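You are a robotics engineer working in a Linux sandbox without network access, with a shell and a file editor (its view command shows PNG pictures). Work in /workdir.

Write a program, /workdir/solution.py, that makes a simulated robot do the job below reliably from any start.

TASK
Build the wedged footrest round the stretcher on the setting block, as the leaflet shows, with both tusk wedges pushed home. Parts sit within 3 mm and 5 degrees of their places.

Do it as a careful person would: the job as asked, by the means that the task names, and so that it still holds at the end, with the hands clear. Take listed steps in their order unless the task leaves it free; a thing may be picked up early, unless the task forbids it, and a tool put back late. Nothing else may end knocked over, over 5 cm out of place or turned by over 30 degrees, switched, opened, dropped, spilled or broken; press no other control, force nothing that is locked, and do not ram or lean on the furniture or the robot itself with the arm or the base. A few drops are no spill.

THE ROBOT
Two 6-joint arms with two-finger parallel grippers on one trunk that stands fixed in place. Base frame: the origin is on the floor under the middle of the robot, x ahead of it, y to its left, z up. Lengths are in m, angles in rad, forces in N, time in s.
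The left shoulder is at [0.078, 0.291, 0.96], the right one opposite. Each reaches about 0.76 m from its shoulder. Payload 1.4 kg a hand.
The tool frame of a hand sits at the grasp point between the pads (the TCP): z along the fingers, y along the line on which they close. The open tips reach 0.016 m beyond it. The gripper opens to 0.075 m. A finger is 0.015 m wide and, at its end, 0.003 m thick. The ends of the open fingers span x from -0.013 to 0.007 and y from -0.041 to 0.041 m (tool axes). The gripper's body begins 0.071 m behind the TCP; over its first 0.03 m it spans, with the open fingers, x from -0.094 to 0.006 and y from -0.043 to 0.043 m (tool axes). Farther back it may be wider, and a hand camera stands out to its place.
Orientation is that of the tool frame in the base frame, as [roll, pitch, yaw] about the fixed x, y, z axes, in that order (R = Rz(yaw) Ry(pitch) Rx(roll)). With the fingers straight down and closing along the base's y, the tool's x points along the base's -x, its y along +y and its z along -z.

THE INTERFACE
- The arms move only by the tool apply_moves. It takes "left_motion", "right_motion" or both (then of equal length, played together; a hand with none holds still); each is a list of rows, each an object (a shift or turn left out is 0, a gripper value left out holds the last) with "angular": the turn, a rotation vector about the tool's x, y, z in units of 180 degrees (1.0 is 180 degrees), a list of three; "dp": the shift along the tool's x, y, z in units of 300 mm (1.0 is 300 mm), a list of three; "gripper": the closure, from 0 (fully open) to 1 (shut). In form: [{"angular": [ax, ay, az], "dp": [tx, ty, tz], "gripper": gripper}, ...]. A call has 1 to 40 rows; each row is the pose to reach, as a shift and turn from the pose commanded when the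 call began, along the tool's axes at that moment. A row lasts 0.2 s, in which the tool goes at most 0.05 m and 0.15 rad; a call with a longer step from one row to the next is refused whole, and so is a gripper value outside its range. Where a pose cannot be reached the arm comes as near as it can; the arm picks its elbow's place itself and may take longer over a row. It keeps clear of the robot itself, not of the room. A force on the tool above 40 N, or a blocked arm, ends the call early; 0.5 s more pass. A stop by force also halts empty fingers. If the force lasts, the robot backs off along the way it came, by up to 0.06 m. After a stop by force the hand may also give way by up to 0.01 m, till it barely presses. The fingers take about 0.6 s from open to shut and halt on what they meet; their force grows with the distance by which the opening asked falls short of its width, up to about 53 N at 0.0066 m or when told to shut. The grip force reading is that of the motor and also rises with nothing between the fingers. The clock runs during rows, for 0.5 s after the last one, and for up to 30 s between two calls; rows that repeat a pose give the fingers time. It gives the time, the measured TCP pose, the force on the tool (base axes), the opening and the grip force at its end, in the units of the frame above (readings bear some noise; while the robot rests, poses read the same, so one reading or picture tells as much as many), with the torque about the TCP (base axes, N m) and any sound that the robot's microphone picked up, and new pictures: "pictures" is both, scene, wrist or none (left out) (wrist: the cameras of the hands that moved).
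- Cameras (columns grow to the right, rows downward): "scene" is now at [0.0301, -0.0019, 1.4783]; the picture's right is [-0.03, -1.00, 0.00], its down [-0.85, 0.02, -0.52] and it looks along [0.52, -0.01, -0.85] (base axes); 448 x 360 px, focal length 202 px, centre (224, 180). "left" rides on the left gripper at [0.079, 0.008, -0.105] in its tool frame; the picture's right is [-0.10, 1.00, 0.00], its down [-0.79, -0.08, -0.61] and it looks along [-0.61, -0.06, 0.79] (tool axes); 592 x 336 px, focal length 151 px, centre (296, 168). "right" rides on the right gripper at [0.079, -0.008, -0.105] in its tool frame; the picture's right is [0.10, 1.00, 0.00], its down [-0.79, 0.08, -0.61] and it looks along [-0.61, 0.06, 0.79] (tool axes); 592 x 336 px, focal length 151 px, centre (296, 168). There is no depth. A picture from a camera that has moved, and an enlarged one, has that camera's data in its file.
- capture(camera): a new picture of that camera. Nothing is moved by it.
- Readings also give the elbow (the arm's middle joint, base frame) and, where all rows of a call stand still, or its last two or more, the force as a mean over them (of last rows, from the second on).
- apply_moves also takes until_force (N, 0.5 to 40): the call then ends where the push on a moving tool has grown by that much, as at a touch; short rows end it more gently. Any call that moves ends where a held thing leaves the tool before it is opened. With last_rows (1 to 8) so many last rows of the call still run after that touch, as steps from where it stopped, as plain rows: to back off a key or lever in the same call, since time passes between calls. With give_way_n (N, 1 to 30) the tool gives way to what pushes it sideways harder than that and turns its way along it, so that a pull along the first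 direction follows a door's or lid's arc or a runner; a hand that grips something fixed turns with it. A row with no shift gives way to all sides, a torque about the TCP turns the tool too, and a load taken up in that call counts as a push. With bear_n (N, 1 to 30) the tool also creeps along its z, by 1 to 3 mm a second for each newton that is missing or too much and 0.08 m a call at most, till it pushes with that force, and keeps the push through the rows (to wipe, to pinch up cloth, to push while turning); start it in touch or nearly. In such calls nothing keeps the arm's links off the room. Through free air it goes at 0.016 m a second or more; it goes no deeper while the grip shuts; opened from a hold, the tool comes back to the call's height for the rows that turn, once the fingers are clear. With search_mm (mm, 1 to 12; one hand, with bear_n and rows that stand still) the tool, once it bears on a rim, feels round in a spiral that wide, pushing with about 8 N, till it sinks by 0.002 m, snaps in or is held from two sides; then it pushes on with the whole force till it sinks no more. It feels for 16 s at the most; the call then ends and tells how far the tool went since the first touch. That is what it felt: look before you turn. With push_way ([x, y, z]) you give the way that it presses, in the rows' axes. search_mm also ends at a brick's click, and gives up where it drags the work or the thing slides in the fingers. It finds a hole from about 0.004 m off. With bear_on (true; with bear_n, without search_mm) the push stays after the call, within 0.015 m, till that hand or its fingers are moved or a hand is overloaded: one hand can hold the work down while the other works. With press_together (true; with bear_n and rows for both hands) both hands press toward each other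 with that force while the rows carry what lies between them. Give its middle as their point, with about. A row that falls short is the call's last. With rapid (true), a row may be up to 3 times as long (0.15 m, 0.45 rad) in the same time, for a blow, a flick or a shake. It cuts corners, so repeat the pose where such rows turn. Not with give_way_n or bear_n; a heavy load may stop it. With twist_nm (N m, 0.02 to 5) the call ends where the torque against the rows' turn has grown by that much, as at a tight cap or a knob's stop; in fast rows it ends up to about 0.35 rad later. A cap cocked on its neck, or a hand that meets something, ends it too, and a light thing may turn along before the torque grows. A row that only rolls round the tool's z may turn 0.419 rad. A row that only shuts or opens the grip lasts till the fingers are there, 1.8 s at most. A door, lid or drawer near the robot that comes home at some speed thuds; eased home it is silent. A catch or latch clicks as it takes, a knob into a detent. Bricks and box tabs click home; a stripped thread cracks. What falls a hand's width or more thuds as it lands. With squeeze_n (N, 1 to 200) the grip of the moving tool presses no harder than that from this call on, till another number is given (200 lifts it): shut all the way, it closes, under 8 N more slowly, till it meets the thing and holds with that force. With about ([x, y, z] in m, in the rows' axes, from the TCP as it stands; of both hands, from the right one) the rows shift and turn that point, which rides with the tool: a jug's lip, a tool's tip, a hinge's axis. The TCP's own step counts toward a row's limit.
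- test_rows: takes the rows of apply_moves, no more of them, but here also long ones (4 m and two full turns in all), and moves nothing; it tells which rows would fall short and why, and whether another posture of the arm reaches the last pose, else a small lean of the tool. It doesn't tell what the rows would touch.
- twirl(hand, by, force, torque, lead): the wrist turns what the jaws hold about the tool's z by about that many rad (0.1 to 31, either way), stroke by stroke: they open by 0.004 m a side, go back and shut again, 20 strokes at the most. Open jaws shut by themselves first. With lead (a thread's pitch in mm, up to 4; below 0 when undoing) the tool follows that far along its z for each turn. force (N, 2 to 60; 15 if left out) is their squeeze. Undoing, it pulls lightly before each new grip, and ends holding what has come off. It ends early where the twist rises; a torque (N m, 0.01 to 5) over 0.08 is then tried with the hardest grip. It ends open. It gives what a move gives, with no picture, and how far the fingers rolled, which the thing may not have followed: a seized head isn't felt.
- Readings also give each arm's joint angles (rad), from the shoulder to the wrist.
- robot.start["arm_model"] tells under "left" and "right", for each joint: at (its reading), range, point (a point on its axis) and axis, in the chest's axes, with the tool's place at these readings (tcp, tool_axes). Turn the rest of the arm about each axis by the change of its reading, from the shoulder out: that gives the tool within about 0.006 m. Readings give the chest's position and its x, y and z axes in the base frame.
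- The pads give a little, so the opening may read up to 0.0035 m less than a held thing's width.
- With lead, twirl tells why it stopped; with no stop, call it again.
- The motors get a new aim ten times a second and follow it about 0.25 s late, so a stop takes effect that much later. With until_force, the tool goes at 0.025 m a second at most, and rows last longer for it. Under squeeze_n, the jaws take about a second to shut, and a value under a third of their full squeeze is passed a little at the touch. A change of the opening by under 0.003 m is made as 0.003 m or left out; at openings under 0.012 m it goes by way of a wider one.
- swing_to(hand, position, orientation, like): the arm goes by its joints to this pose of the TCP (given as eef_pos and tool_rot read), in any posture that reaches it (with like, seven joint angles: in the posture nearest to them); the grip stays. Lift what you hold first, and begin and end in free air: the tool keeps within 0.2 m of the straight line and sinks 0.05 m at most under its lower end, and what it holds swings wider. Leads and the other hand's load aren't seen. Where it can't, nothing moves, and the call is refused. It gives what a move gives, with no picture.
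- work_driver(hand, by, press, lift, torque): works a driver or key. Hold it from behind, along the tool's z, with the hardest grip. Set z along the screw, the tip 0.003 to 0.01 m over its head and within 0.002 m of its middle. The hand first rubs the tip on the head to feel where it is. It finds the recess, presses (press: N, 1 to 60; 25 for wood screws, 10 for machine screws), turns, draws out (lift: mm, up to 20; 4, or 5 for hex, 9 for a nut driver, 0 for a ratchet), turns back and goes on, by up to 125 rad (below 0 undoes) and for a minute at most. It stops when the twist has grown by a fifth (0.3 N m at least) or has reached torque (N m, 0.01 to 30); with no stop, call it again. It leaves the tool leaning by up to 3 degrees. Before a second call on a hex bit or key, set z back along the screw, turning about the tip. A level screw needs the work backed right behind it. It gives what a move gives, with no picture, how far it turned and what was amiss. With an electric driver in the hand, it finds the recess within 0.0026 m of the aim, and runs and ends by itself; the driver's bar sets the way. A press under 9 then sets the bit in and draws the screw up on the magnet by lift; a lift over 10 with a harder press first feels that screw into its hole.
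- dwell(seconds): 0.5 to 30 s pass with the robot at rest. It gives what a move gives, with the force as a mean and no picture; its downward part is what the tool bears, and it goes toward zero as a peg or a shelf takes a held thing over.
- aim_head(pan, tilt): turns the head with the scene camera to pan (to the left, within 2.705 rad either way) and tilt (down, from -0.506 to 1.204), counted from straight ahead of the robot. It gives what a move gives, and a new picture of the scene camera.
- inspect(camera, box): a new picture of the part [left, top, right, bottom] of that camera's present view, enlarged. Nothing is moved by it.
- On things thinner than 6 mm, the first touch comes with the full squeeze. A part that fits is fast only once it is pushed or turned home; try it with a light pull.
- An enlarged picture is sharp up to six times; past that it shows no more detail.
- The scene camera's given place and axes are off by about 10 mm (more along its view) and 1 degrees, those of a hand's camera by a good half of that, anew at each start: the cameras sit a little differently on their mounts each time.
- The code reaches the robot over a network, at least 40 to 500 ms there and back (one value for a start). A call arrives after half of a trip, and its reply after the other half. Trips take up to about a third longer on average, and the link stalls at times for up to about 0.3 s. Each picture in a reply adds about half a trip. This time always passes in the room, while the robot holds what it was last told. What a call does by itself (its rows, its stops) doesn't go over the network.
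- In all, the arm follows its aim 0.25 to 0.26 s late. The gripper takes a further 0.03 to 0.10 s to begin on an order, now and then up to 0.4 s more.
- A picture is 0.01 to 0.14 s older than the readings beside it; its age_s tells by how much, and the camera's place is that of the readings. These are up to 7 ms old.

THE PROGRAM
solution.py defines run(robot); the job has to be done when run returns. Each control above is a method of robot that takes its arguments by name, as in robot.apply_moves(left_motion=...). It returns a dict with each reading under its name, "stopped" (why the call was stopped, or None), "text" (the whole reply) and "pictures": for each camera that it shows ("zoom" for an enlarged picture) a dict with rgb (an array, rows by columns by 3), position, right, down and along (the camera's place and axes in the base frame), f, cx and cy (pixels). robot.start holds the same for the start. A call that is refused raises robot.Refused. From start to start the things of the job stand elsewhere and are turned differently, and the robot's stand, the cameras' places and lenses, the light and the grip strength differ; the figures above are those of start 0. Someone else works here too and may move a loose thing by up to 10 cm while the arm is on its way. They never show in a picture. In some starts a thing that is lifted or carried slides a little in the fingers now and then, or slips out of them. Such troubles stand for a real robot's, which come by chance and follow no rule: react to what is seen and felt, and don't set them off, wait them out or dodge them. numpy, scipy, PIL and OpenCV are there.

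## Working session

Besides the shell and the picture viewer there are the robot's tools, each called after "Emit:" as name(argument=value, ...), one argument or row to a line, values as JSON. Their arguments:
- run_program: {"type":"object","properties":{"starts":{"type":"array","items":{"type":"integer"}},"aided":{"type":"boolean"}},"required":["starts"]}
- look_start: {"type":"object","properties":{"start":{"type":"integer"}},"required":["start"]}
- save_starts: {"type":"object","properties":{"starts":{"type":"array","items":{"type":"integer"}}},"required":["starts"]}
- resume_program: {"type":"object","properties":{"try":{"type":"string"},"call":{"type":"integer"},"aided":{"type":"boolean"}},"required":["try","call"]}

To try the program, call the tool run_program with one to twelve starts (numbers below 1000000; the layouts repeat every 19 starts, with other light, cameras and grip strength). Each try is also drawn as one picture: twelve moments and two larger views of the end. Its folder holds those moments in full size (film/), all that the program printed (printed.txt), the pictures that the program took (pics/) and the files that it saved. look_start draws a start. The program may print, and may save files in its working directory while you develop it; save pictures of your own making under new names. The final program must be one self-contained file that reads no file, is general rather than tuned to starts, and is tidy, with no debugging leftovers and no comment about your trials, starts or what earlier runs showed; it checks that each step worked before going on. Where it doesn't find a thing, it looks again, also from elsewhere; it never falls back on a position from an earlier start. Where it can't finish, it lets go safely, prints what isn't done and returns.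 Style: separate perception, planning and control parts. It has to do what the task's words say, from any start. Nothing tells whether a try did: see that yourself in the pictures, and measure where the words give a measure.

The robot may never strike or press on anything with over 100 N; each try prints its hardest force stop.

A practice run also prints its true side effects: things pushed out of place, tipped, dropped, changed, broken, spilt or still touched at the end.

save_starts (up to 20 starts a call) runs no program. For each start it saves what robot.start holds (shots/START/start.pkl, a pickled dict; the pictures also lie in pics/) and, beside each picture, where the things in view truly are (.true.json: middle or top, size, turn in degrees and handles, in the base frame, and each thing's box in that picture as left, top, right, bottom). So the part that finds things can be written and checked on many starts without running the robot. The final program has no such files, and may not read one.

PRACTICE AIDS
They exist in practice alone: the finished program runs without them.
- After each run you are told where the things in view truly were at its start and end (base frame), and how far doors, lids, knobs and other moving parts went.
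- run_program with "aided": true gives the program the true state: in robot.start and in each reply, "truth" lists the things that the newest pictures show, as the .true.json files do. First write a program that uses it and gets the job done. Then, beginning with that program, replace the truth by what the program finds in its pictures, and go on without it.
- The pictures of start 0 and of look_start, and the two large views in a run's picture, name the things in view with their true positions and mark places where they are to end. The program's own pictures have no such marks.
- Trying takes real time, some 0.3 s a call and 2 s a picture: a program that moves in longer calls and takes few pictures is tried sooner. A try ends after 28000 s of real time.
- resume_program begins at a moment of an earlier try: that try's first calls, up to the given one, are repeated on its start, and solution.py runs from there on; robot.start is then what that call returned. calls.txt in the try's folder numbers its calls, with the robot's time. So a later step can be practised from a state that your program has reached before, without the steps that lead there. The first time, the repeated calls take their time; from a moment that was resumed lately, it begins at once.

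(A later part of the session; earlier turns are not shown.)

```bash
cd /workdir; cat src/m_eyes.py
```

```text
# ======================================================================================
# Perception: looking at the bench
# ======================================================================================

def corners_of(*things):
    return np.vstack([apply(thing.world, thing.shape.box_corners()) for thing in things])


class Bench:
    """The things on the table, as far as they are known. Fitted parts ride on the stretcher."""

    def __init__(self):
        self.stretcher, self.holder = Part(STRETCHER, NOWHERE), Part(HOLDER, NOWHERE)
        self.parts = [self.stretcher, self.holder, *(Part(kind, NOWHERE) for kind in (LEG, RAIL, TREAD) * 2),
                      *(Part(PEG, place, self.holder) for place in IN_HOLDER[PEG]),
                      *(Part(WEDGE, place, self.holder) for place in IN_HOLDER[WEDGE][:2])]
        self.block = Frame(np.eye(4), BLOCK, self.stretcher)
        self.leaflets, self.table, self.holder_home = [], None, None

    def missing(self):
        return [part for part in self.parts if part.parent is None and part.local[2, 3] < 0]

    def free_sockets(self, part):
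        """The places in the peg holder in which this peg or wedge can stand."""
        taken = [other.local[0, 3] for other in self.parts if other.parent is self.holder and other is not part]
        return [place for place in IN_HOLDER.get(part.kind.proper, ())
                if all(abs(place[0, 3] - along) > 15 * MM for along in taken)]

    def homes(self, part):
        """The frames of the sockets and seats in which the part might stand."""
        seats = [seat for seat in SEATS if seat[0] is part.kind.proper and self.occupant(seat) in (None, part)]
        return [*(Frame(place, parent=self.holder) for place in self.free_sockets(part)),
                *(Frame(place_of(*seat), parent=self.stretcher) for seat in seats)]

    def enter(self, part):
        """Note how a part rests that has just been found: in a socket or a seat, on the table, or tumbled."""
        flat = upright((*part.world[:2, 3], part.kind.lies_at), yaw_of(part.world))
        home = next((home for home in self.homes(part) if part.is_near(home.world, 4 * MM)), None)
        part.doubted, part.tumbled = False, False
        if part.kind is part.kind.proper and (home or (self.is_engaged(part) and part.world[2, 2] > 0.99)):
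            part.attach(home.parent if home else self.stretcher)
        elif part.kind is HOLDER or part.is_near(flat, 3.5 * MM):
            part.local, part.tumbled = flat, part.kind not in (HOLDER, LEG, RAIL, TREAD)
        else:
            part.tumbled = True

    def loose(self, kind):
        return [part for part in self.parts if part.kind is kind and not part.rides_on(self.stretcher)]

    def fitted(self, kind):
        return [part for part in self.parts if part.kind is kind and part.parent is self.stretcher]

    def with_riders(self, base):
        return [part for part in self.parts if part.rides_on(base)]

    def things(self):
        return [*self.parts, self.block, *self.leaflets]

    def misfit(self, part, place):
        """How far the part is off a place given in the stretcher's axes: the distance and the angle."""
        local = inverse(self.stretcher.world) @ part.world
        steps = np.array([difference(local @ symmetry, place) for symmetry in part.kind.symmetries])
        if part.kind is PEG:
            return np.linalg.norm(steps[0, :3]), np.arccos(min(1, abs(local[2, 2])))
        return np.linalg.norm(steps[0, :3]), np.linalg.norm(steps[:, 3:], axis=1).min()

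    def occupant(self, seat):
        """The part that is in this seat, well or badly, or None."""
        place = place_of(*seat)
        return next((part for part in self.parts if part.kind is seat[0]
                     and np.all(np.abs(apply(inverse(self.stretcher.world @ place), part.world[:3, 3]))
                                < np.array([52 if part.kind is LEG else 15, 12, 35]) * MM)), None)

    def height_in(self, seat):
        """How far the part in this seat stands over its place."""
        return self.stray_of(seat, place_of(*seat)[:3, 3])[2]

    def is_done(self, seat):
        part = self.occupant(seat)
        if part is None or part.parent is not self.stretcher:
            return False
        sunk = min(self.height_in(seat), 0) if part.kind is WEDGE else 0
        distance, angle = self.misfit(part, shifted(place_of(*seat), sunk * Z))
        return distance < 2.5 * MM and angle < 5 * DEG

    def is_engaged(self, part):
        """Whether the part is some way down in a seat."""
        return any(self.occupant(seat) is part and self.height_in(seat) < part.kind.gates[-1] - 5 * MM for seat in SEATS)

    def open_seats(self, kind=None):
        return [seat for seat in SEATS if kind in (None, seat[0]) and not self.is_done(seat)]

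    def stray_of(self, seat, point):
        """How far a point of the part in this seat is from where it belongs, in the stretcher's axes."""
        place, part = place_of(*seat), self.occupant(seat)
        if part is None:
            raise Trouble(f"a {seat[0].name} has left its place")
        local = inverse(self.stretcher.world) @ part.world
        local = max(local @ part.kind.symmetries, key=lambda local: np.trace(inverse(place) @ local))
        return apply(local @ inverse(place), point) - point

    def entry(self, seat, height):
        """The step from a part's place to where it best meets the parts that take it, as these really stand."""
        kind, end, side = seat
        if kind is WEDGE:
            gap = end * self.stray_of((LEG, end, 0), np.array([end * 110, 0, 10]) * MM)[0]
            return np.r_[end * (gap + 4.2 * MM * np.clip(height / kind.gates[0], 0, 1)) / 2, np.zeros(5)]
        ends = [end] if end else SIGNS
        across, up = {PEG: (35, 61), RAIL: (52.5, 61), TREAD: (35, 79)}[kind]
        strays = np.array([self.stray_of((PEG, at, side) if kind is TREAD else (LEG, at, 0),
                                         np.array([at * 100, side * across, up]) * MM) for at in ends])
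        return np.r_[strays[:, :2].mean(axis=0), 0, 0, 0, (strays[0, 1] - strays[-1, 1]) / 0.2]


class Eyes:
    """Takes pictures and corrects, by them, where the hands and the parts are thought to be."""

    SURE, FEW = 0.8, 8

    def __init__(self, rig, bench):
        self.rig, self.bench = rig, bench
        self.samples = dict(rig.robot.start["pictures"])
        self.head = Frame(camera_pose(self.samples["scene"]))

    def enlarge(self, name, centre, zoom):
        """A picture of the named camera, enlarged round a pixel of its whole view."""
        whole = np.array(self.samples[name]["rgb"].shape[1::-1])
        size = np.round(whole / np.clip(zoom, 1, 6))
        corner = np.round(np.clip(np.array(centre) - size / 2, 0, whole - size))
        box = [int(value) for value in (*corner, *(corner + size))]
        return self.rig.call("inspect", camera=name, box=box)["pictures"]["zoom"]

    def view_of(self, arm, points, border=12):
        """A view that holds the points, through the arm's camera or, with no arm, the scene camera."""
        name, camera = ("scene", self.head) if arm is None else (arm.side, arm.camera)
        whole = View(self.samples[name], camera)
        pixels = np.clip(whole.project(points)[0], 0, whole.size)
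        zoom = (whole.size / (np.ptp(pixels, axis=0) + 2 * border)).min()
        return self.view_at(arm, (pixels.min(axis=0) + pixels.max(axis=0)) / 2, zoom)

    def view_at(self, arm, centre, zoom):
        screens = [frame for other in self.rig.arms for frame in (other.grip_parts() if other is arm else other.all_parts())]
        if arm is None:
            return View(self.enlarge("scene", centre, zoom), self.head, screens)
        return View(self.enlarge(arm.side, centre, zoom), arm.camera, [*screens, self.rig.trunk])

    def calibrate(self, arm):
        """Find how the hand's camera sits, from the open fingers."""
        view = View(self.enlarge(arm.side, (296, 200), 2), arm.camera)
        Fit([view], arm.fingers.values(), {arm.camera: spread(6, 0.6)}).explore([arm.camera]).refine()

    def aim_head(self):
        self.samples["scene"] = self.rig.call("aim_head", pan=0.0, tilt=1.05)["pictures"]["scene"]
        self.head.local = camera_pose(self.samples["scene"])

    def map_table(self, arm=None):
        """A map of the table through the scene camera or through an arm's camera."""
        if arm is None:
            tiles = [self.view_of(None, np.array(list(itertools.product(xs, (y, y + 0.33), (TABLE, 0.8)))), 3)
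                     for xs in ((0.15, 0.46), (0.46, 0.8)) for y in (-0.66, -0.33, 0, 0.33)]
        else:
            tiles = [self.view_at(arm, centre, 2) for centre in itertools.product((148, 444), (84, 252))]
        return TableMap(self.kept(self.view_at(arm, (0, 0), 1)), [self.kept(tile) for tile in tiles])

    def kept(self, view):
        """The view, made fit for use after the arms have moved on."""
        view.screens = [Frame(screen.world, screen.shape) for screen in view.screens]
        view.camera = self.head if view.camera is self.head else Frame(view.camera.world)
        return view

    def level_head(self, table):
        """All parts lie flat on the table, which tells the scene camera's true height and tilt."""
        unknowns = {part: spread((15, 15, 0), (0, 0, 1.5)) for part in self.bench.parts if part.parent is None}
        for _ in range(3):
            Fit(table.tiles, self.bench.parts, {**unknowns, self.head: spread((4, 4, 12), (1, 1, 0.4))}).refine((6, 4, 3))
            self.review(table, unknowns)
        return TableMap(table.whole, table.tiles)

    def review(self, table, parts):
        """Seek each part, with its riders, near its place on the map; returns those that don't show there."""
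        missing = []
        for part in parts:
            fit = Fit(table.tiles, self.bench.with_riders(part), {part: self.spread_of(part, 3)}, self.bench.things())
            share, points = fit.explore([part], 600).refine((5, 3)).support()
            if share < self.SURE and points >= self.FEW:
                fit.undo()
                missing.append(part)
        return missing

    def along_block(self, parts):
        """Where the parts are along the block, by the scene camera alone, which has not moved since the start."""
        block = self.bench.block.world
        things = [thing for part in parts for thing in self.bench.with_riders(part)]
        unknowns = {part: spread((3, 1.5, 0.5), 0.4, (part.local @ inverse(part.world) @ block)[:3, :3]) for part in parts}
        fit = Fit([self.view_of(None, corners_of(*things), 4)], things, unknowns, self.bench.things())
        for part in parts:
            fit.explore([part])
        fit.refine()
        places = np.array([apply(inverse(block), part.world[:3, 3])[0] for part in parts])
        self.last = fit
        fit.undo()
        return places

    def spread_of(self, part, loose=1.0):
        """How far the part may be from where it is thought to be."""
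        if part.tumbled:
            return any_way(part, 1.5 * loose)
        if part.kind is STRETCHER:
            return spread((1.5 * loose, loose ** 0.5, 0), (0, 0, 0.5 * loose ** 0.5), part.world[:3, :3])
        if part.parent is None:
            return loose * spread((1.5, 1.5, 0), (0, 0, 0.7 * (part.kind is not PEG)))
        if isinstance(part.parent, Part):
            turns = (1.5, 1.5, 0) if part.kind is PEG else 1.5 if part.kind is WEDGE else 0.4
            return np.hstack([spread(0.6 * np.array([loose ** 0.5, loose ** 0.5, loose]), 0), spread(0, turns) * loose ** 0.7])
        shifts, turns = (0.8 * loose, 0.3, 0.8 * loose), (0.6, 1.0 * loose, 0.4 * (part.kind is not PEG))
        return spread(shifts, turns, about=-part.local[:3, 3])

    def look(self, arm, focus, close=(), doubts=None, slack=1.0, scene=False):
        """Look through the arm's camera at the focus points, and closer at each set of close points.

        doubts tells for some parts how many times looser than usual their places are. If they don't show
        there, they are sought farther off. Returns those of them that are not found, and other parts on the
        table that are plainly gone; None if the views don't match and no part is to blame.
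        """
        doubts = {**({arm.held: 1} if arm.held else {}), **(doubts or {})}
        columns, ties = arm.expect(slack)
        unsure = np.linalg.norm(columns[:3]) > 4 * MM
        views = [self.view_of(arm, focus, 300 if unsure else 25)] + [self.view_of(None, focus, 6) for _ in range(scene)]
        parts = [part for part in self.bench.parts
                 if part in doubts or any(len(view.edges_of(part, [], 20)) > 2 for view in views)]
        fixed = {arm.hand: columns, **({self.head: spread(2, 0.1)} if scene else {})}
        fit = self.match(views, fixed, parts, doubts)
        if close:
            views += [self.view_of(arm, points) for points in close]
            fit.refine()

        def weak(least):
            return [part for part in doubts if fit.support(part)[0] < least and fit.support(part)[1] >= self.FEW]

        def better(cameras, doubts, judged):
            state = fit.state
            fit.undo()
            other = self.match(views, cameras, parts, doubts)
            if sum(other.merit(part) - fit.merit(part) - 0.08 * fit.support(part)[1] / len(judged) for part in judged) > 3:
                return other
            fit.set(state)
            return fit

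        if fit.support()[0] < self.SURE:
            fit = better({**fixed, arm.hand: 2.5 * columns}, doubts, [None])
            fixed = {frame: fit.unknowns[frame] for frame in fixed}
        for widening, enough in ((1.6, 0.95), (3, 0.92), (8, 0.87), (20, self.SURE)):
            if weak(enough):
                fit = better(fixed, {**doubts, **{part: widening * doubts[part] for part in weak(enough)}}, doubts)
        lost = weak(self.SURE - 0.1) + [part for part in parts if part.parent is None and part not in doubts
                                        and fit.support(part)[0] < 0.45 and fit.support(part)[1] > 40]
        self.last = fit
        if fit.support()[0] < 0.6:
            fit.undo()
            return lost or None
        if scene:
            self.head.local = fit.starts[self.head]
        arm.learn(fit, ties if slack <= 1 and fit.unknowns[arm.hand] is columns and not lost else None)
        return lost

    def match(self, views, cameras, parts, doubts):
        """Fit the cameras' carriers and the parts to the views."""
        unknowns = {**cameras, **{part: self.spread_of(part, doubts.get(part, 1)) for part in parts}}
        fit = Fit(views, parts, unknowns, self.bench.things())
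        fit.explore(list(cameras)[:1] + [part for part in doubts if part.parent is None and doubts[part] < 5])
        for part in doubts:
            if doubts[part] > 1 and (part.parent is not None or doubts[part] >= 5):
                fit.explore([part])
        return fit.refine()
```

```bash
cd /workdir; cat src/p_plan.py
```

```text
# ======================================================================================
# Planning: grips and ways
# ======================================================================================

PAD = 8 * MM
TRAVEL_HEIGHT = 0.905
TAKE_LEANS = np.array([0, 6, -6, 12, -12, 18, -18, 24, -24]) * DEG
LEG_RUN = 60 * MM
BACK_OFF = 70 * MM
LEG_WAY = Shape(grain=50).add_box((-10, 74), (-68, 68), (-70, 60))


def grips_of(kind):
    """All the tool's poses on a part of this kind, in the part's axes, and how far off the best hold each is."""
    yaw = 0 if kind.across is Y else np.pi / 2
    grips = [pose(hold, hand_turn(yaw + flip, tilt)) @ pose(-PAD * Z) for hold in kind.holds
             for flip in ([0, np.pi] if kind.turns == 1 else [0]) for tilt in np.arange(-90, 91, 10) * DEG]
    grips = np.array(grips)
    return grips, np.linalg.norm((grips @ pose(PAD * Z))[:, :3, 3] - kind.holds[0], axis=1)


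def fill_in(corners, stride=12 * MM):
    """The poses along straight ways from corner to corner."""
    poses = list(corners[:1])
    for start, end in zip(corners, corners[1:]):
        poses += between(start, end, int(np.linalg.norm(end[:3, 3] - start[:3, 3]) / stride) + 1)
    return np.array(poses)


class Move:
    """How a part gets to a goal: by which arm and grip, and by which shifts it leaves its place.

    For the arm to reach so far, the hand may have to lean about the part's long axis: then take differs
    from grip (both are in the part's axes), or the part arrives turned by lean.
    """

    def __init__(self, part, arm, goal, take=None, grip=None, way_out=None, lean=0 * X, cost=0.0):
        self.part, self.arm, self.goal, self.take, self.grip = part, arm, goal, take, grip
        self.way_out, self.lean, self.cost = way_out, lean, cost
        self.base, self.place, self.seat, self.gates, self.drop, self.aside = None, goal, None, (), 0.0, 0 * X

    def into(self, base, seat=None, drop=0.0, aside=0 * X):
        """The goal is a drop over a seat on the stretcher or over a hole in the peg holder, not on the table.

        The part comes down to its first gate so far aside.
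        """
        self.base, self.seat, self.drop, self.aside, self.cost = base, seat, drop, aside, self.cost + 100 * drop
        self.place = shifted(inverse(base.world) @ self.goal, -drop * Z)
        self.gates = self.part.kind.gates if seat else [13 * MM]
        return self

    def is_awkward(self):
        return np.linalg.norm(self.lean) > 7 * DEG or abs(self.grip[0, 3]) > 90 * MM or self.drop > 6 * MM


class Planner:
    def __init__(self, rig, bench):
        self.rig, self.bench, self.caution = rig, bench, 1.0

    @property
    def least_room(self):
        return 0.08 * self.caution

    @contextlib.contextmanager
    def cautious(self, factor):
        """Plan with all margins so many times as wide."""
        self.caution *= factor
        yield
        self.caution /= factor

    def hand_gap(self, arm, angles, opening, things):
        """For each set of angles, how much room the arm has beyond a margin that grows away from the fingertips."""
        frames = arm.frames(angles)
        hand = np.vstack([PALM.skin, apply(arm.camera.local, CAMERA.skin),
                          *(shape.skin + sign * opening / 2 * Y for sign, shape in FINGERS.items())])
        links = [apply(frames[:, index], link.shape.skin) for index, link in enumerate(arm.links, 1)]
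        points = np.concatenate([apply(frames[:, 6], hand), *links[1:]], axis=1)
        margins = np.full(points.shape[1], 12 * MM)
        margins[:len(hand)] = 1.2 * MM + 0.04 * (16 * MM - hand[:, 2])
        room = np.minimum(gaps(points, things), points[..., 2] - TABLE) - margins * self.caution
        return np.minimum(room.min(axis=1), self.body_gap(arm, angles, hand[len(PALM.skin)::3]))

    def body_gap(self, arm, angles, points):
        """How far points of the hand stay from the trunk and the upper arm, as the robot itself reckons it."""
        frames = arm.chain.frames(angles)
        local = apply(np.linalg.inv(frames[:, 1]) @ frames[:, 6], points)
        from_arm = np.linalg.norm(local - np.clip(local[..., 2:], 0, arm.chain.lengths[1]) * Z, axis=-1) - 55 * MM
        return np.minimum(gaps(apply(frames[:, 6], points), [self.rig.trunk]), from_arm).min(axis=1)

    def climb(self, arm, tool, shifts, top=TRAVEL_HEIGHT):
        """The tool's corners through the shifts and then up to the top, drawn in as far as the arm needs."""
        corners = [tool] + [shifted(tool, shift) for shift in shifts]
        inward = unit((arm.chain.base[:3, 3] - tool[:3, 3]) * (1, 1, 0))
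        up = max(top - corners[-1][2, 3], 20 * MM) * Z
        tops = np.array([shifted(corners[-1], up + pull * inward) for pull in np.arange(0, 0.1, 0.01)])
        return corners + [tops[np.argmax(arm.angles_for(tops)[1] > self.least_room)]]

    def is_clear(self, arm, corners, opening, things):
        angles, room = arm.angles_for(fill_in(corners))
        return room.min() > self.least_room and self.hand_gap(arm, angles, opening, things).min() > 0

    def ways_out(self, part, things):
        """The shifts by which the part can leave its place: straight up, or first aside."""
        load = np.vstack([apply(other.world, other.shape.skin) for other in self.bench.with_riders(part)])
        things = [thing for thing in things if not thing.rides_on(part) and thing is not part.parent]
        needed = min(3 * MM, gaps(load, things).min() - 0.5 * MM)
        height = (30 if part.parent is None else 40) * MM * Z

        def room(shifts):
            return gaps(load + shifts[:, None], things, 12 * MM).min(axis=1)

        rises = np.outer(np.arange(0, 100, 8) * MM, Z)
        if room(rises).min() > needed:
            return [[height]]
        ways = []
        for angle in np.arange(16) * np.pi / 8:
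            for aside in np.outer(np.arange(15, 240, 15) * MM, rotation(angle * Z) @ part.world[:3, 0]) + 4 * MM * Z:
                if room(aside[None])[0] < needed:
                    break
                above = room(aside + rises)
                if above.min() > needed and above[4:].min() > 8 * MM:
                    ways.append([4 * MM * Z, aside, aside + height])
                    break
        return sorted(ways, key=lambda way: np.linalg.norm(way[-1]))

    def plan(self, part, goal, way_in, arms=None, things=None, leans=(0,), stays=False):
        """The handiest move of the part to the goal pose among the things, or None. One that stays is not lifted."""
        kind, start, count = part.kind, part.world, len(part.kind.symmetries)
        things = self.bench.things() if things is None else things
        others = [thing for thing in things if not thing.rides_on(part)]
        grips, off_centre = grips_of(kind)
        take_leans = TAKE_LEANS if kind in (RAIL, TREAD) else (0,)
        options = []
        for arm in arms or self.rig.arms:
            takes, take_costs = self.stances(arm, start, kind, grips, take_leans, 30 * MM)
            gives, give_costs = self.stances(arm, goal, kind, grips, leans, way_in[-1][2])
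            sight = gaps((grips @ arm.camera.local)[:, :3, 3], [Frame(np.eye(4), kind.shape)])
            blinded = np.where(sight < 18 * MM, np.inf, 50 * (40 * MM - sight))
            totals = take_costs.min(axis=1) + give_costs.min(axis=1) + off_centre * 25 + blinded
            options += [(totals[index], arm, grips[index], takes[index], take_costs[index], gives[index], give_costs[index])
                        for index in np.flatnonzero(np.isfinite(totals))]
        ways_out = self.ways_out(part, things) if options and not stays else [[30 * MM * Z]]

        def handy(arm, tools, costs, opening, obstacles):
            ranked = np.argsort(costs)[:min(14, np.isfinite(costs).sum())]
            return ranked[self.hand_gap(arm, arm.angles_for(tools[ranked])[0], opening, obstacles) > 0]

        best, least = None, np.inf
        for total, arm, grip, takes, take_costs, gives, give_costs in sorted(options, key=lambda option: option[0]):
            if total > least - 0.05 or not ways_out:
                break
            take_options = handy(arm, takes, take_costs, kind.opening, things)
            give = next((index for index in (handy(arm, gives, give_costs, kind.width + 6 * MM, others) if len(take_options) else ())
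                         if self.is_clear(arm, self.climb(arm, gives[index], way_in), kind.width, others)
                         and self.is_clear(arm, self.climb(arm, gives[index], [20 * MM * Z]), kind.width + 6 * MM, others)),
                        None)
            take, way_out = next(((index, way) for index in (() if give is None else take_options)
                                  if self.is_clear(arm, self.climb(arm, takes[index], [30 * MM * Z]), kind.opening, things)
                                  for way in ways_out
                                  if self.is_clear(arm, self.climb(arm, takes[index], way), kind.width, others)), (None, None))
            cost = np.inf if take is None else total + take_costs[take] - take_costs.min() + give_costs[give] - give_costs.min()
            if cost < least:
                own, other = kind.symmetries[take % count], kind.symmetries[give % count]
                best, least = Move(part, arm, goal @ other @ inverse(own), inverse(start) @ takes[take], own @ grip,
                                   way_out, leans[give // count] * goal[:3, 0], cost), cost
        return best

    def stances(self, arm, place, kind, grips, leans, rise):
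        """For each grip, the tool's poses on a part at this place, and how awkward each is for the arm."""
        places = [turned_about(place, place[:3, 3], lean * place[:3, 0]) @ kind.symmetries for lean in leans]
        tools = np.concatenate(places) @ grips[:, None]
        room = np.minimum(arm.angles_for(tools)[1], arm.angles_for(pose(rise * Z) @ tools)[1])
        tilt = np.arctan2(-tools[..., 2, 0], -tools[..., 2, 2])
        costs = np.abs(tilt - 10 * DEG) + 4 * np.maximum(0.4 - room, 0) + 25 * np.repeat(np.abs(leans), len(kind.symmetries))
        costs += 20 * np.maximum(TRUNK.high[0] + 25 * MM - (tools @ arm.camera.local)[..., 0, 3], 0)
        return tools, np.where((room > self.least_room) & (np.abs(tilt) < 75 * DEG), costs, np.inf)

    def plan_fitting(self, part, seat, things=None):
        """The move that brings a part to the seat or, if it is a leg, before its tenon."""
        kind, stretcher = part.kind, self.bench.stretcher
        goal = stretcher.world @ place_of(*seat)
        if kind is LEG:
            outward = LEG_RUN * goal[:3, 0]
            way_in, stays = [outward, outward + 30 * MM * Z], part is self.bench.occupant(seat)
            move = self.plan(part, goal, way_in, [self.rig.arms[seat[1] > 0]], things, stays=stays)
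            return move and move.into(stretcher, seat)
        leans = np.array([0, 2, 4, 6, 9]) * DEG if kind in (RAIL, TREAD) else (0,)
        aside = 11 * MM * goal[:3, 0] * (kind is WEDGE)
        for drop in kind.drops:
            above = (kind.gates[0] - drop + 12 * MM) * Z
            move = self.plan(part, shifted(goal, drop * Z), [above, above + aside], things=things, leans=leans)
            if move:
                return move.into(stretcher, seat, drop, aside)
        return None

    def plan_press(self, seat):
        """The arm, and its tool's pose on the part, with which the shut fingertips best push it down into its seat."""
        bench, kind, place = self.bench, seat[0], place_of(*seat)
        part, alongs = bench.occupant(seat), {WEDGE: (2, 5), PEG: (0,)}.get(kind, (0, -40, 40, -80, 80))
        points = apply(place, [(along * MM, 0, kind.shape.high[2]) for along in alongs])
        points = apply(bench.stretcher.world, points + bench.stray_of(seat, points))
        yaws = yaw_of(bench.stretcher.world) + np.arange(0, 360, 15) * DEG
        stances = list(itertools.product(points, yaws, np.arange(-10, 51, 10) * DEG))
        tools = np.array([pose(point, hand_turn(yaw, tilt)) @ pose(-16 * MM * Z) for point, yaw, tilt in stances])
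        costs = np.array([abs(tilt) - 100 * point[2] for point, _, tilt in stances])
        others, options = [thing for thing in bench.things() if thing is not part], []
        for arm in self.rig.arms:
            room = np.minimum(*(arm.angles_for(pose(height * Z) @ tools)[1] for height in (-0.06, 0.04)))
            options += [(cost + 4 * max(0.4 - spare, 0), arm, tool)
                        for cost, tool, spare in zip(costs, tools, room) if spare > self.least_room]
        for _, arm, tool in sorted(options, key=lambda option: option[0]):
            if self.is_clear(arm, self.climb(arm, shifted(tool, -bench.height_in(seat) * Z), [30 * MM * Z]), 3 * MM, others):
                return arm, inverse(part.world) @ tool
        raise Trouble(f"the fingertips do not get at the {part.name}")

    def is_handy(self, part, seat):
        move = self.plan_fitting(part, seat)
        return move is not None and not move.is_awkward()

    def to_come(self, kinds):
        """The parts of these kinds as they will stand in the footrest."""
        return [Frame(place_of(*seat), seat[0].shape, self.bench.stretcher) for seat in SEATS if seat[0] in kinds]

    def site(self):
        """The room that the legs need to slide on."""
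        return [Frame(place_of(LEG, end), LEG_WAY, self.bench.stretcher) for end in SIGNS]

    def can_serve(self, parts, seats):
        """Whether the parts can be shared out so that one can be brought to each seat."""
        possible = functools.cache(lambda part, seat: self.plan_fitting(part, seat) is not None)
        return any(all(map(possible, order, seats)) for order in itertools.permutations(parts))

    def can_take(self, part, things=None):
        leans = TAKE_LEANS if part.kind in (RAIL, TREAD) else (0,)
        return self.plan(part, part.world, [30 * MM * Z], things=things, leans=leans) is not None

    def stays_handy(self, part):
        """Whether the part, or what it holds, can still be taken when the footrest has grown beside it."""
        bench = self.bench
        if part.kind is LEG:
            return self.can_serve(bench.loose(LEG), bench.open_seats(LEG))
        things = [thing for thing in bench.things() if thing not in bench.loose(LEG)]
        if part.kind is not HOLDER:
            return self.can_take(part, things + self.to_come((LEG, WEDGE, RAIL, TREAD)))
        return all(self.can_take(rider, things + self.to_come([LEG] if rider.kind is WEDGE else [LEG, WEDGE, RAIL]))
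                   for rider in bench.with_riders(part) if rider is not part)

    def in_the_way(self, part):
        return gaps(apply(part.world, part.shape.skin), self.site()).min() < 7 * MM

    def free_spots(self, part):
        """Where the part can be left, the nearest first: each a pose and the frame in which it is given.

        Pegs and wedges go into the holder, other parts on the bare table, clear of all things and of the
        site. The peg holder is no part of the footrest, so it gets only as far as a nudge.
        """
        bench, nudge = self.bench, part.kind is HOLDER
        if part.kind in IN_HOLDER:
            return [(place, bench.holder) for place in bench.free_sockets(part)]
        start = bench.holder_home if nudge else part.world
        reach, pitch, turns = (38 * MM, 6 * MM, np.arange(-20, 21, 4)) if nudge else (0.6, 25 * MM, np.arange(-90, 90, 15))
        shifts = np.arange(-(reach // pitch), reach // pitch + 1) * pitch
        steps = np.array([step for step in itertools.product(shifts, shifts, turns * DEG) if np.hypot(*step[:2]) < reach])
        steps = steps[np.argsort(np.hypot(steps[:, 0], steps[:, 1]) + 0.06 * np.abs(steps[:, 2]))]
        spots = axis_turns(2, steps[:, 2] + yaw_of(start))
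        spots[:, :3, 3] = np.c_[start[:2, 3] + steps[:, :2], np.full(len(steps), part.kind.lies_at)]
        outline = np.unique(np.round(part.shape.skin * (1, 1, 0) / (10 * MM)), axis=0, return_index=True)[1]
        points, table = apply(spots, part.shape.skin[outline]), bench.table
        cells = np.clip(np.round(table.cells(points)).astype(int), 0, (len(table.YS) - 1, len(table.XS) - 1))
        on_table = nudge | (table.bare[cells[..., 1], cells[..., 0]].min(axis=1) > 15 * MM)
        spots, points = spots[on_table], points[on_table]
        others = [thing for thing in bench.things() if not thing.rides_on(part)] + self.site()
        others += [] if nudge else self.to_come([TREAD])
        clear = gaps(points, others).min(axis=1) if len(spots) else np.zeros(0)
        margins = (12 * MM, 8 * MM, 4 * MM) if nudge else (30 * MM, 15 * MM)
        return [(spot, None) for least in margins for spot in spots[clear > least]]

    def plan_shift(self, part, good):
        """A move of the part to a free spot, for which good() holds when the part lies there, best with room to spare."""
        tried, moves, apart = [], [], {HOLDER: 12, PEG: 1, WEDGE: 1}.get(part.kind, 45) * MM
        for spot, base in self.free_spots(part) if self.can_take(part) else ():
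            ends = apply(spot, part.shape.box_corners())
            if any(np.abs(ends - other).max() < apart for other in tried):
                continue
            tried.append(ends)
            with part.imagined(spot, base):
                suits, goal = good(), part.world
            move = suits and self.plan(part, goal, [30 * MM * Z])
            if move:
                with part.imagined(spot, base), self.cautious(1.5):
                    move.cost += 0.1 * len(moves) + (0 if good() else 1.5)
                moves.append(move.into(base) if base else move)
            if len(tried) > 120 or any(move.cost < 1.2 + 0.4 * len(moves) for move in moves):
                break
        return min(moves, key=lambda move: move.cost, default=None)

    def plan_deposit(self, arm, part, grip, spots):
        """A move that leaves the part at the first of the spots that the arm gets to with this grip, or None."""
        others = [thing for thing in self.bench.things() if not thing.rides_on(part)]
        goals = np.array([Frame(spot, parent=base).world for spot, base in spots]).reshape(-1, 1, 4, 4) @ part.kind.symmetries
        tools = pose(2 * MM * Z * part.tumbled) @ goals @ grip
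        for spot, turn in np.argwhere(arm.angles_for(tools)[1] > 1.5 * self.least_room)[:300]:
            if self.is_clear(arm, self.climb(arm, tools[spot, turn], [30 * MM * Z]), part.kind.width + 8 * MM, others):
                move, base = Move(part, arm, goals[spot, turn]), spots[spot][1]
                return move.into(base) if base else move
        return None

    def plan_return(self, arm):
        """A move that leaves the held part where it came from or at another free spot, with the grip as it is."""
        part, origin = arm.held, arm.origin
        with part.imagined(origin.local, origin.parent):
            spots = self.free_spots(part)
            if abs(part.world[2, 3] - part.kind.lies_at) < 0.1 * MM and not self.in_the_way(part):
                spots.insert(0, (part.world, None))
        move = self.plan_deposit(arm, part, inverse(part.local), spots)
        if move is None:
            raise Trouble(f"there is no spot to put the {part.name} down")
        return move

    def plan_meeting(self, giver, part, take):
        """Where the giver best holds out a fallen part, and a grip by which the other hand can then stand it up."""
        taker, proper, random = self.rig.other(giver), part.kind.proper, np.random.default_rng(0)
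        others = [thing for thing in self.bench.things() if thing is not part]
        tools = np.array([pose(point, turn) for point, turn in zip(
            random.uniform((0.33, -0.08, 0.98), (0.5, 0.08, 1.08), (3000, 3)), Rotation.random(3000, random).as_matrix())])
        angles, room = giver.angles_for(tools)
        room = np.minimum(room, giver.angles_for(tools @ pose(-BACK_OFF * Z))[1])
        chosen = np.flatnonzero(room > 3 * self.least_room)
        chosen = chosen[self.hand_gap(giver, angles[chosen], part.kind.width, others) > 20 * MM]
        grips, off_centre = grips_of(proper)
        costs = np.repeat(25 * off_centre + np.abs(np.arctan2(-grips[:, 2, 0], -grips[:, 2, 2]) - 10 * DEG), len(proper.symmetries))
        grips = (proper.symmetries @ grips[:, None]).reshape(-1, 4, 4)
        stand_in = Part(proper, part.world @ inverse(part.kind.axes))
        spots = self.free_spots(stand_in)
        stand_in.local, stand_in.parent = inverse(take) @ inverse(part.kind.axes), giver.hand
        for grip in grips[np.argsort(costs)[:150]]:
            ways = (tools[chosen] @ stand_in.local @ grip)[:, None] @ np.array([pose(-back * Z) for back in (0, 0.03, BACK_OFF)])
            reaches, spare = taker.angles_for(ways)
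            spare = np.minimum(spare.min(axis=1), room[chosen])
            for index in np.argsort(-spare)[:min(3, (spare > 3 * self.least_room).sum())]:
                with giver.imagined(angles[chosen[index]]), self.cautious(2):
                    gap = self.hand_gap(taker, reaches[index], proper.opening, [*others, *giver.all_parts(), stand_in]).min()
                if gap > 0:
                    with part.imagined(NOWHERE, None), self.cautious(1.2):
                        if self.plan_deposit(taker, stand_in, grip, spots):
                            return tools[chosen[index]], grip
                    break
        return None

    def plan_righting(self, part):
        """The move that lifts a fallen part, the tool's pose in which it is held out, and the other hand's grip."""
        moves = filter(None, (self.plan(part, part.world, [30 * MM * Z], [arm]) for arm in self.rig.arms))
        for move in sorted(moves, key=lambda move: move.cost):
            meeting = self.plan_meeting(move.arm, part, move.take)
            if meeting:
                return move, *meeting
        return None

    def lookouts(self, points, count):
        """Arms and tool poses from which their cameras see the points best, each adding to those before it."""
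        things, random, options = self.bench.things(), np.random.default_rng(0), []
        for arm in self.rig.arms:
            draws = random.uniform((0.25, -0.1, 0.92, -2, -0.3, -0.6), (0.65, 0.5, 1.0, 2, 0.3, 0), (700, 6))
            tools = np.array([pose((x, arm.sign * y, z), rotation(lean * Y) @ hand_turn(yaw, tilt))
                              for x, y, z, yaw, tilt, lean in draws])
            angles, room = arm.angles_for(tools)
            for index in np.flatnonzero(room > 3 * self.least_room)[:100]:
                camera = tools[index] @ arm.camera.local
                right, down, depth = apply(inverse(camera), points).T
                hidden = np.any([hidden_by(thing, camera[:3, 3], points) for thing in things], axis=0)
                seen = (np.abs(right) < 1.5 * depth) & (-depth < down) & (down < 0) & (depth < 0.4) & ~hidden
                if self.hand_gap(arm, angles[[index]], FULL_OPENING, things)[0] > 15 * MM:
                    options.append((arm, tools[index], seen / np.hypot(np.hypot(right, down), depth)))
        weights = np.ones(len(points))
        for _ in range(count):
            arm, tool, seen = max(options, key=lambda option: weights @ option[2])
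            weights[seen > 0] *= 0.2
            yield arm, tool

    def route(self, arm, tool, opening):
        """Joint angles that lead the arm, with what it holds, to the tool pose."""
        end, room = arm.angles_for(tool)
        if room < 0:
            raise Trouble(f"the {arm.side} arm does not reach that far")
        held = self.bench.with_riders(arm.hand)
        things = [thing for thing in self.bench.things() if thing not in held] + self.rig.other(arm).all_parts()
        load = [apply(inverse(arm.hand.world) @ part.world, part.shape.skin[::3]) for part in held]

        def slack(vias):
            corners = [arm.angles, *vias, end]
            angles = np.vstack([np.linspace(a, b, int(np.abs(b - a).max() / 0.06) + 2) for a, b in zip(corners, corners[1:])])
            tools = arm.frames(angles)[:, 6]
            free = self.hand_gap(arm, angles, opening, things)
            for skin in load:
                points = apply(tools, skin)
                free = np.minimum(free, np.minimum(gaps(points, [*things, self.rig.trunk]), points[..., 2] - TABLE).min(axis=1))
            way = np.r_[0, np.cumsum(np.linalg.norm(np.diff(tools[:, :3, 3], axis=0), axis=1))]
            wanted = np.minimum(np.minimum(free[0] + 0.1 * way, free[-1] + 0.1 * (way[-1] - way)) - 3 * MM, 18 * MM)
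            return (free - wanted).min(), (free - min(free[0], free[-1], 3 * MM)).min()

        random, best = np.random.default_rng(0), (-np.inf, None)
        ends = arm.frames(np.array([arm.angles, end]))[:, 6]
        for attempt in range(150):
            vias = []
            if attempt:
                shifts = random.uniform((-0.12, -0.06, 0), (0.03, 0.06, 0.14), (2, 3)) * min(1, 0.3 + attempt / 15)
                vias, room = arm.angles_for(np.array([shifted(*pair) for pair in zip(ends, shifts)]))
                if room.min() < self.least_room:
                    continue
            spare, least = slack(vias)
            if spare >= 0:
                return [*vias, end]
            if least >= -1 * MM and spare > best[0]:
                best = spare, [*vias, end]
        if best[1] is None:
            raise Trouble(f"no free way for the {arm.side} arm")
        return best[1]
```

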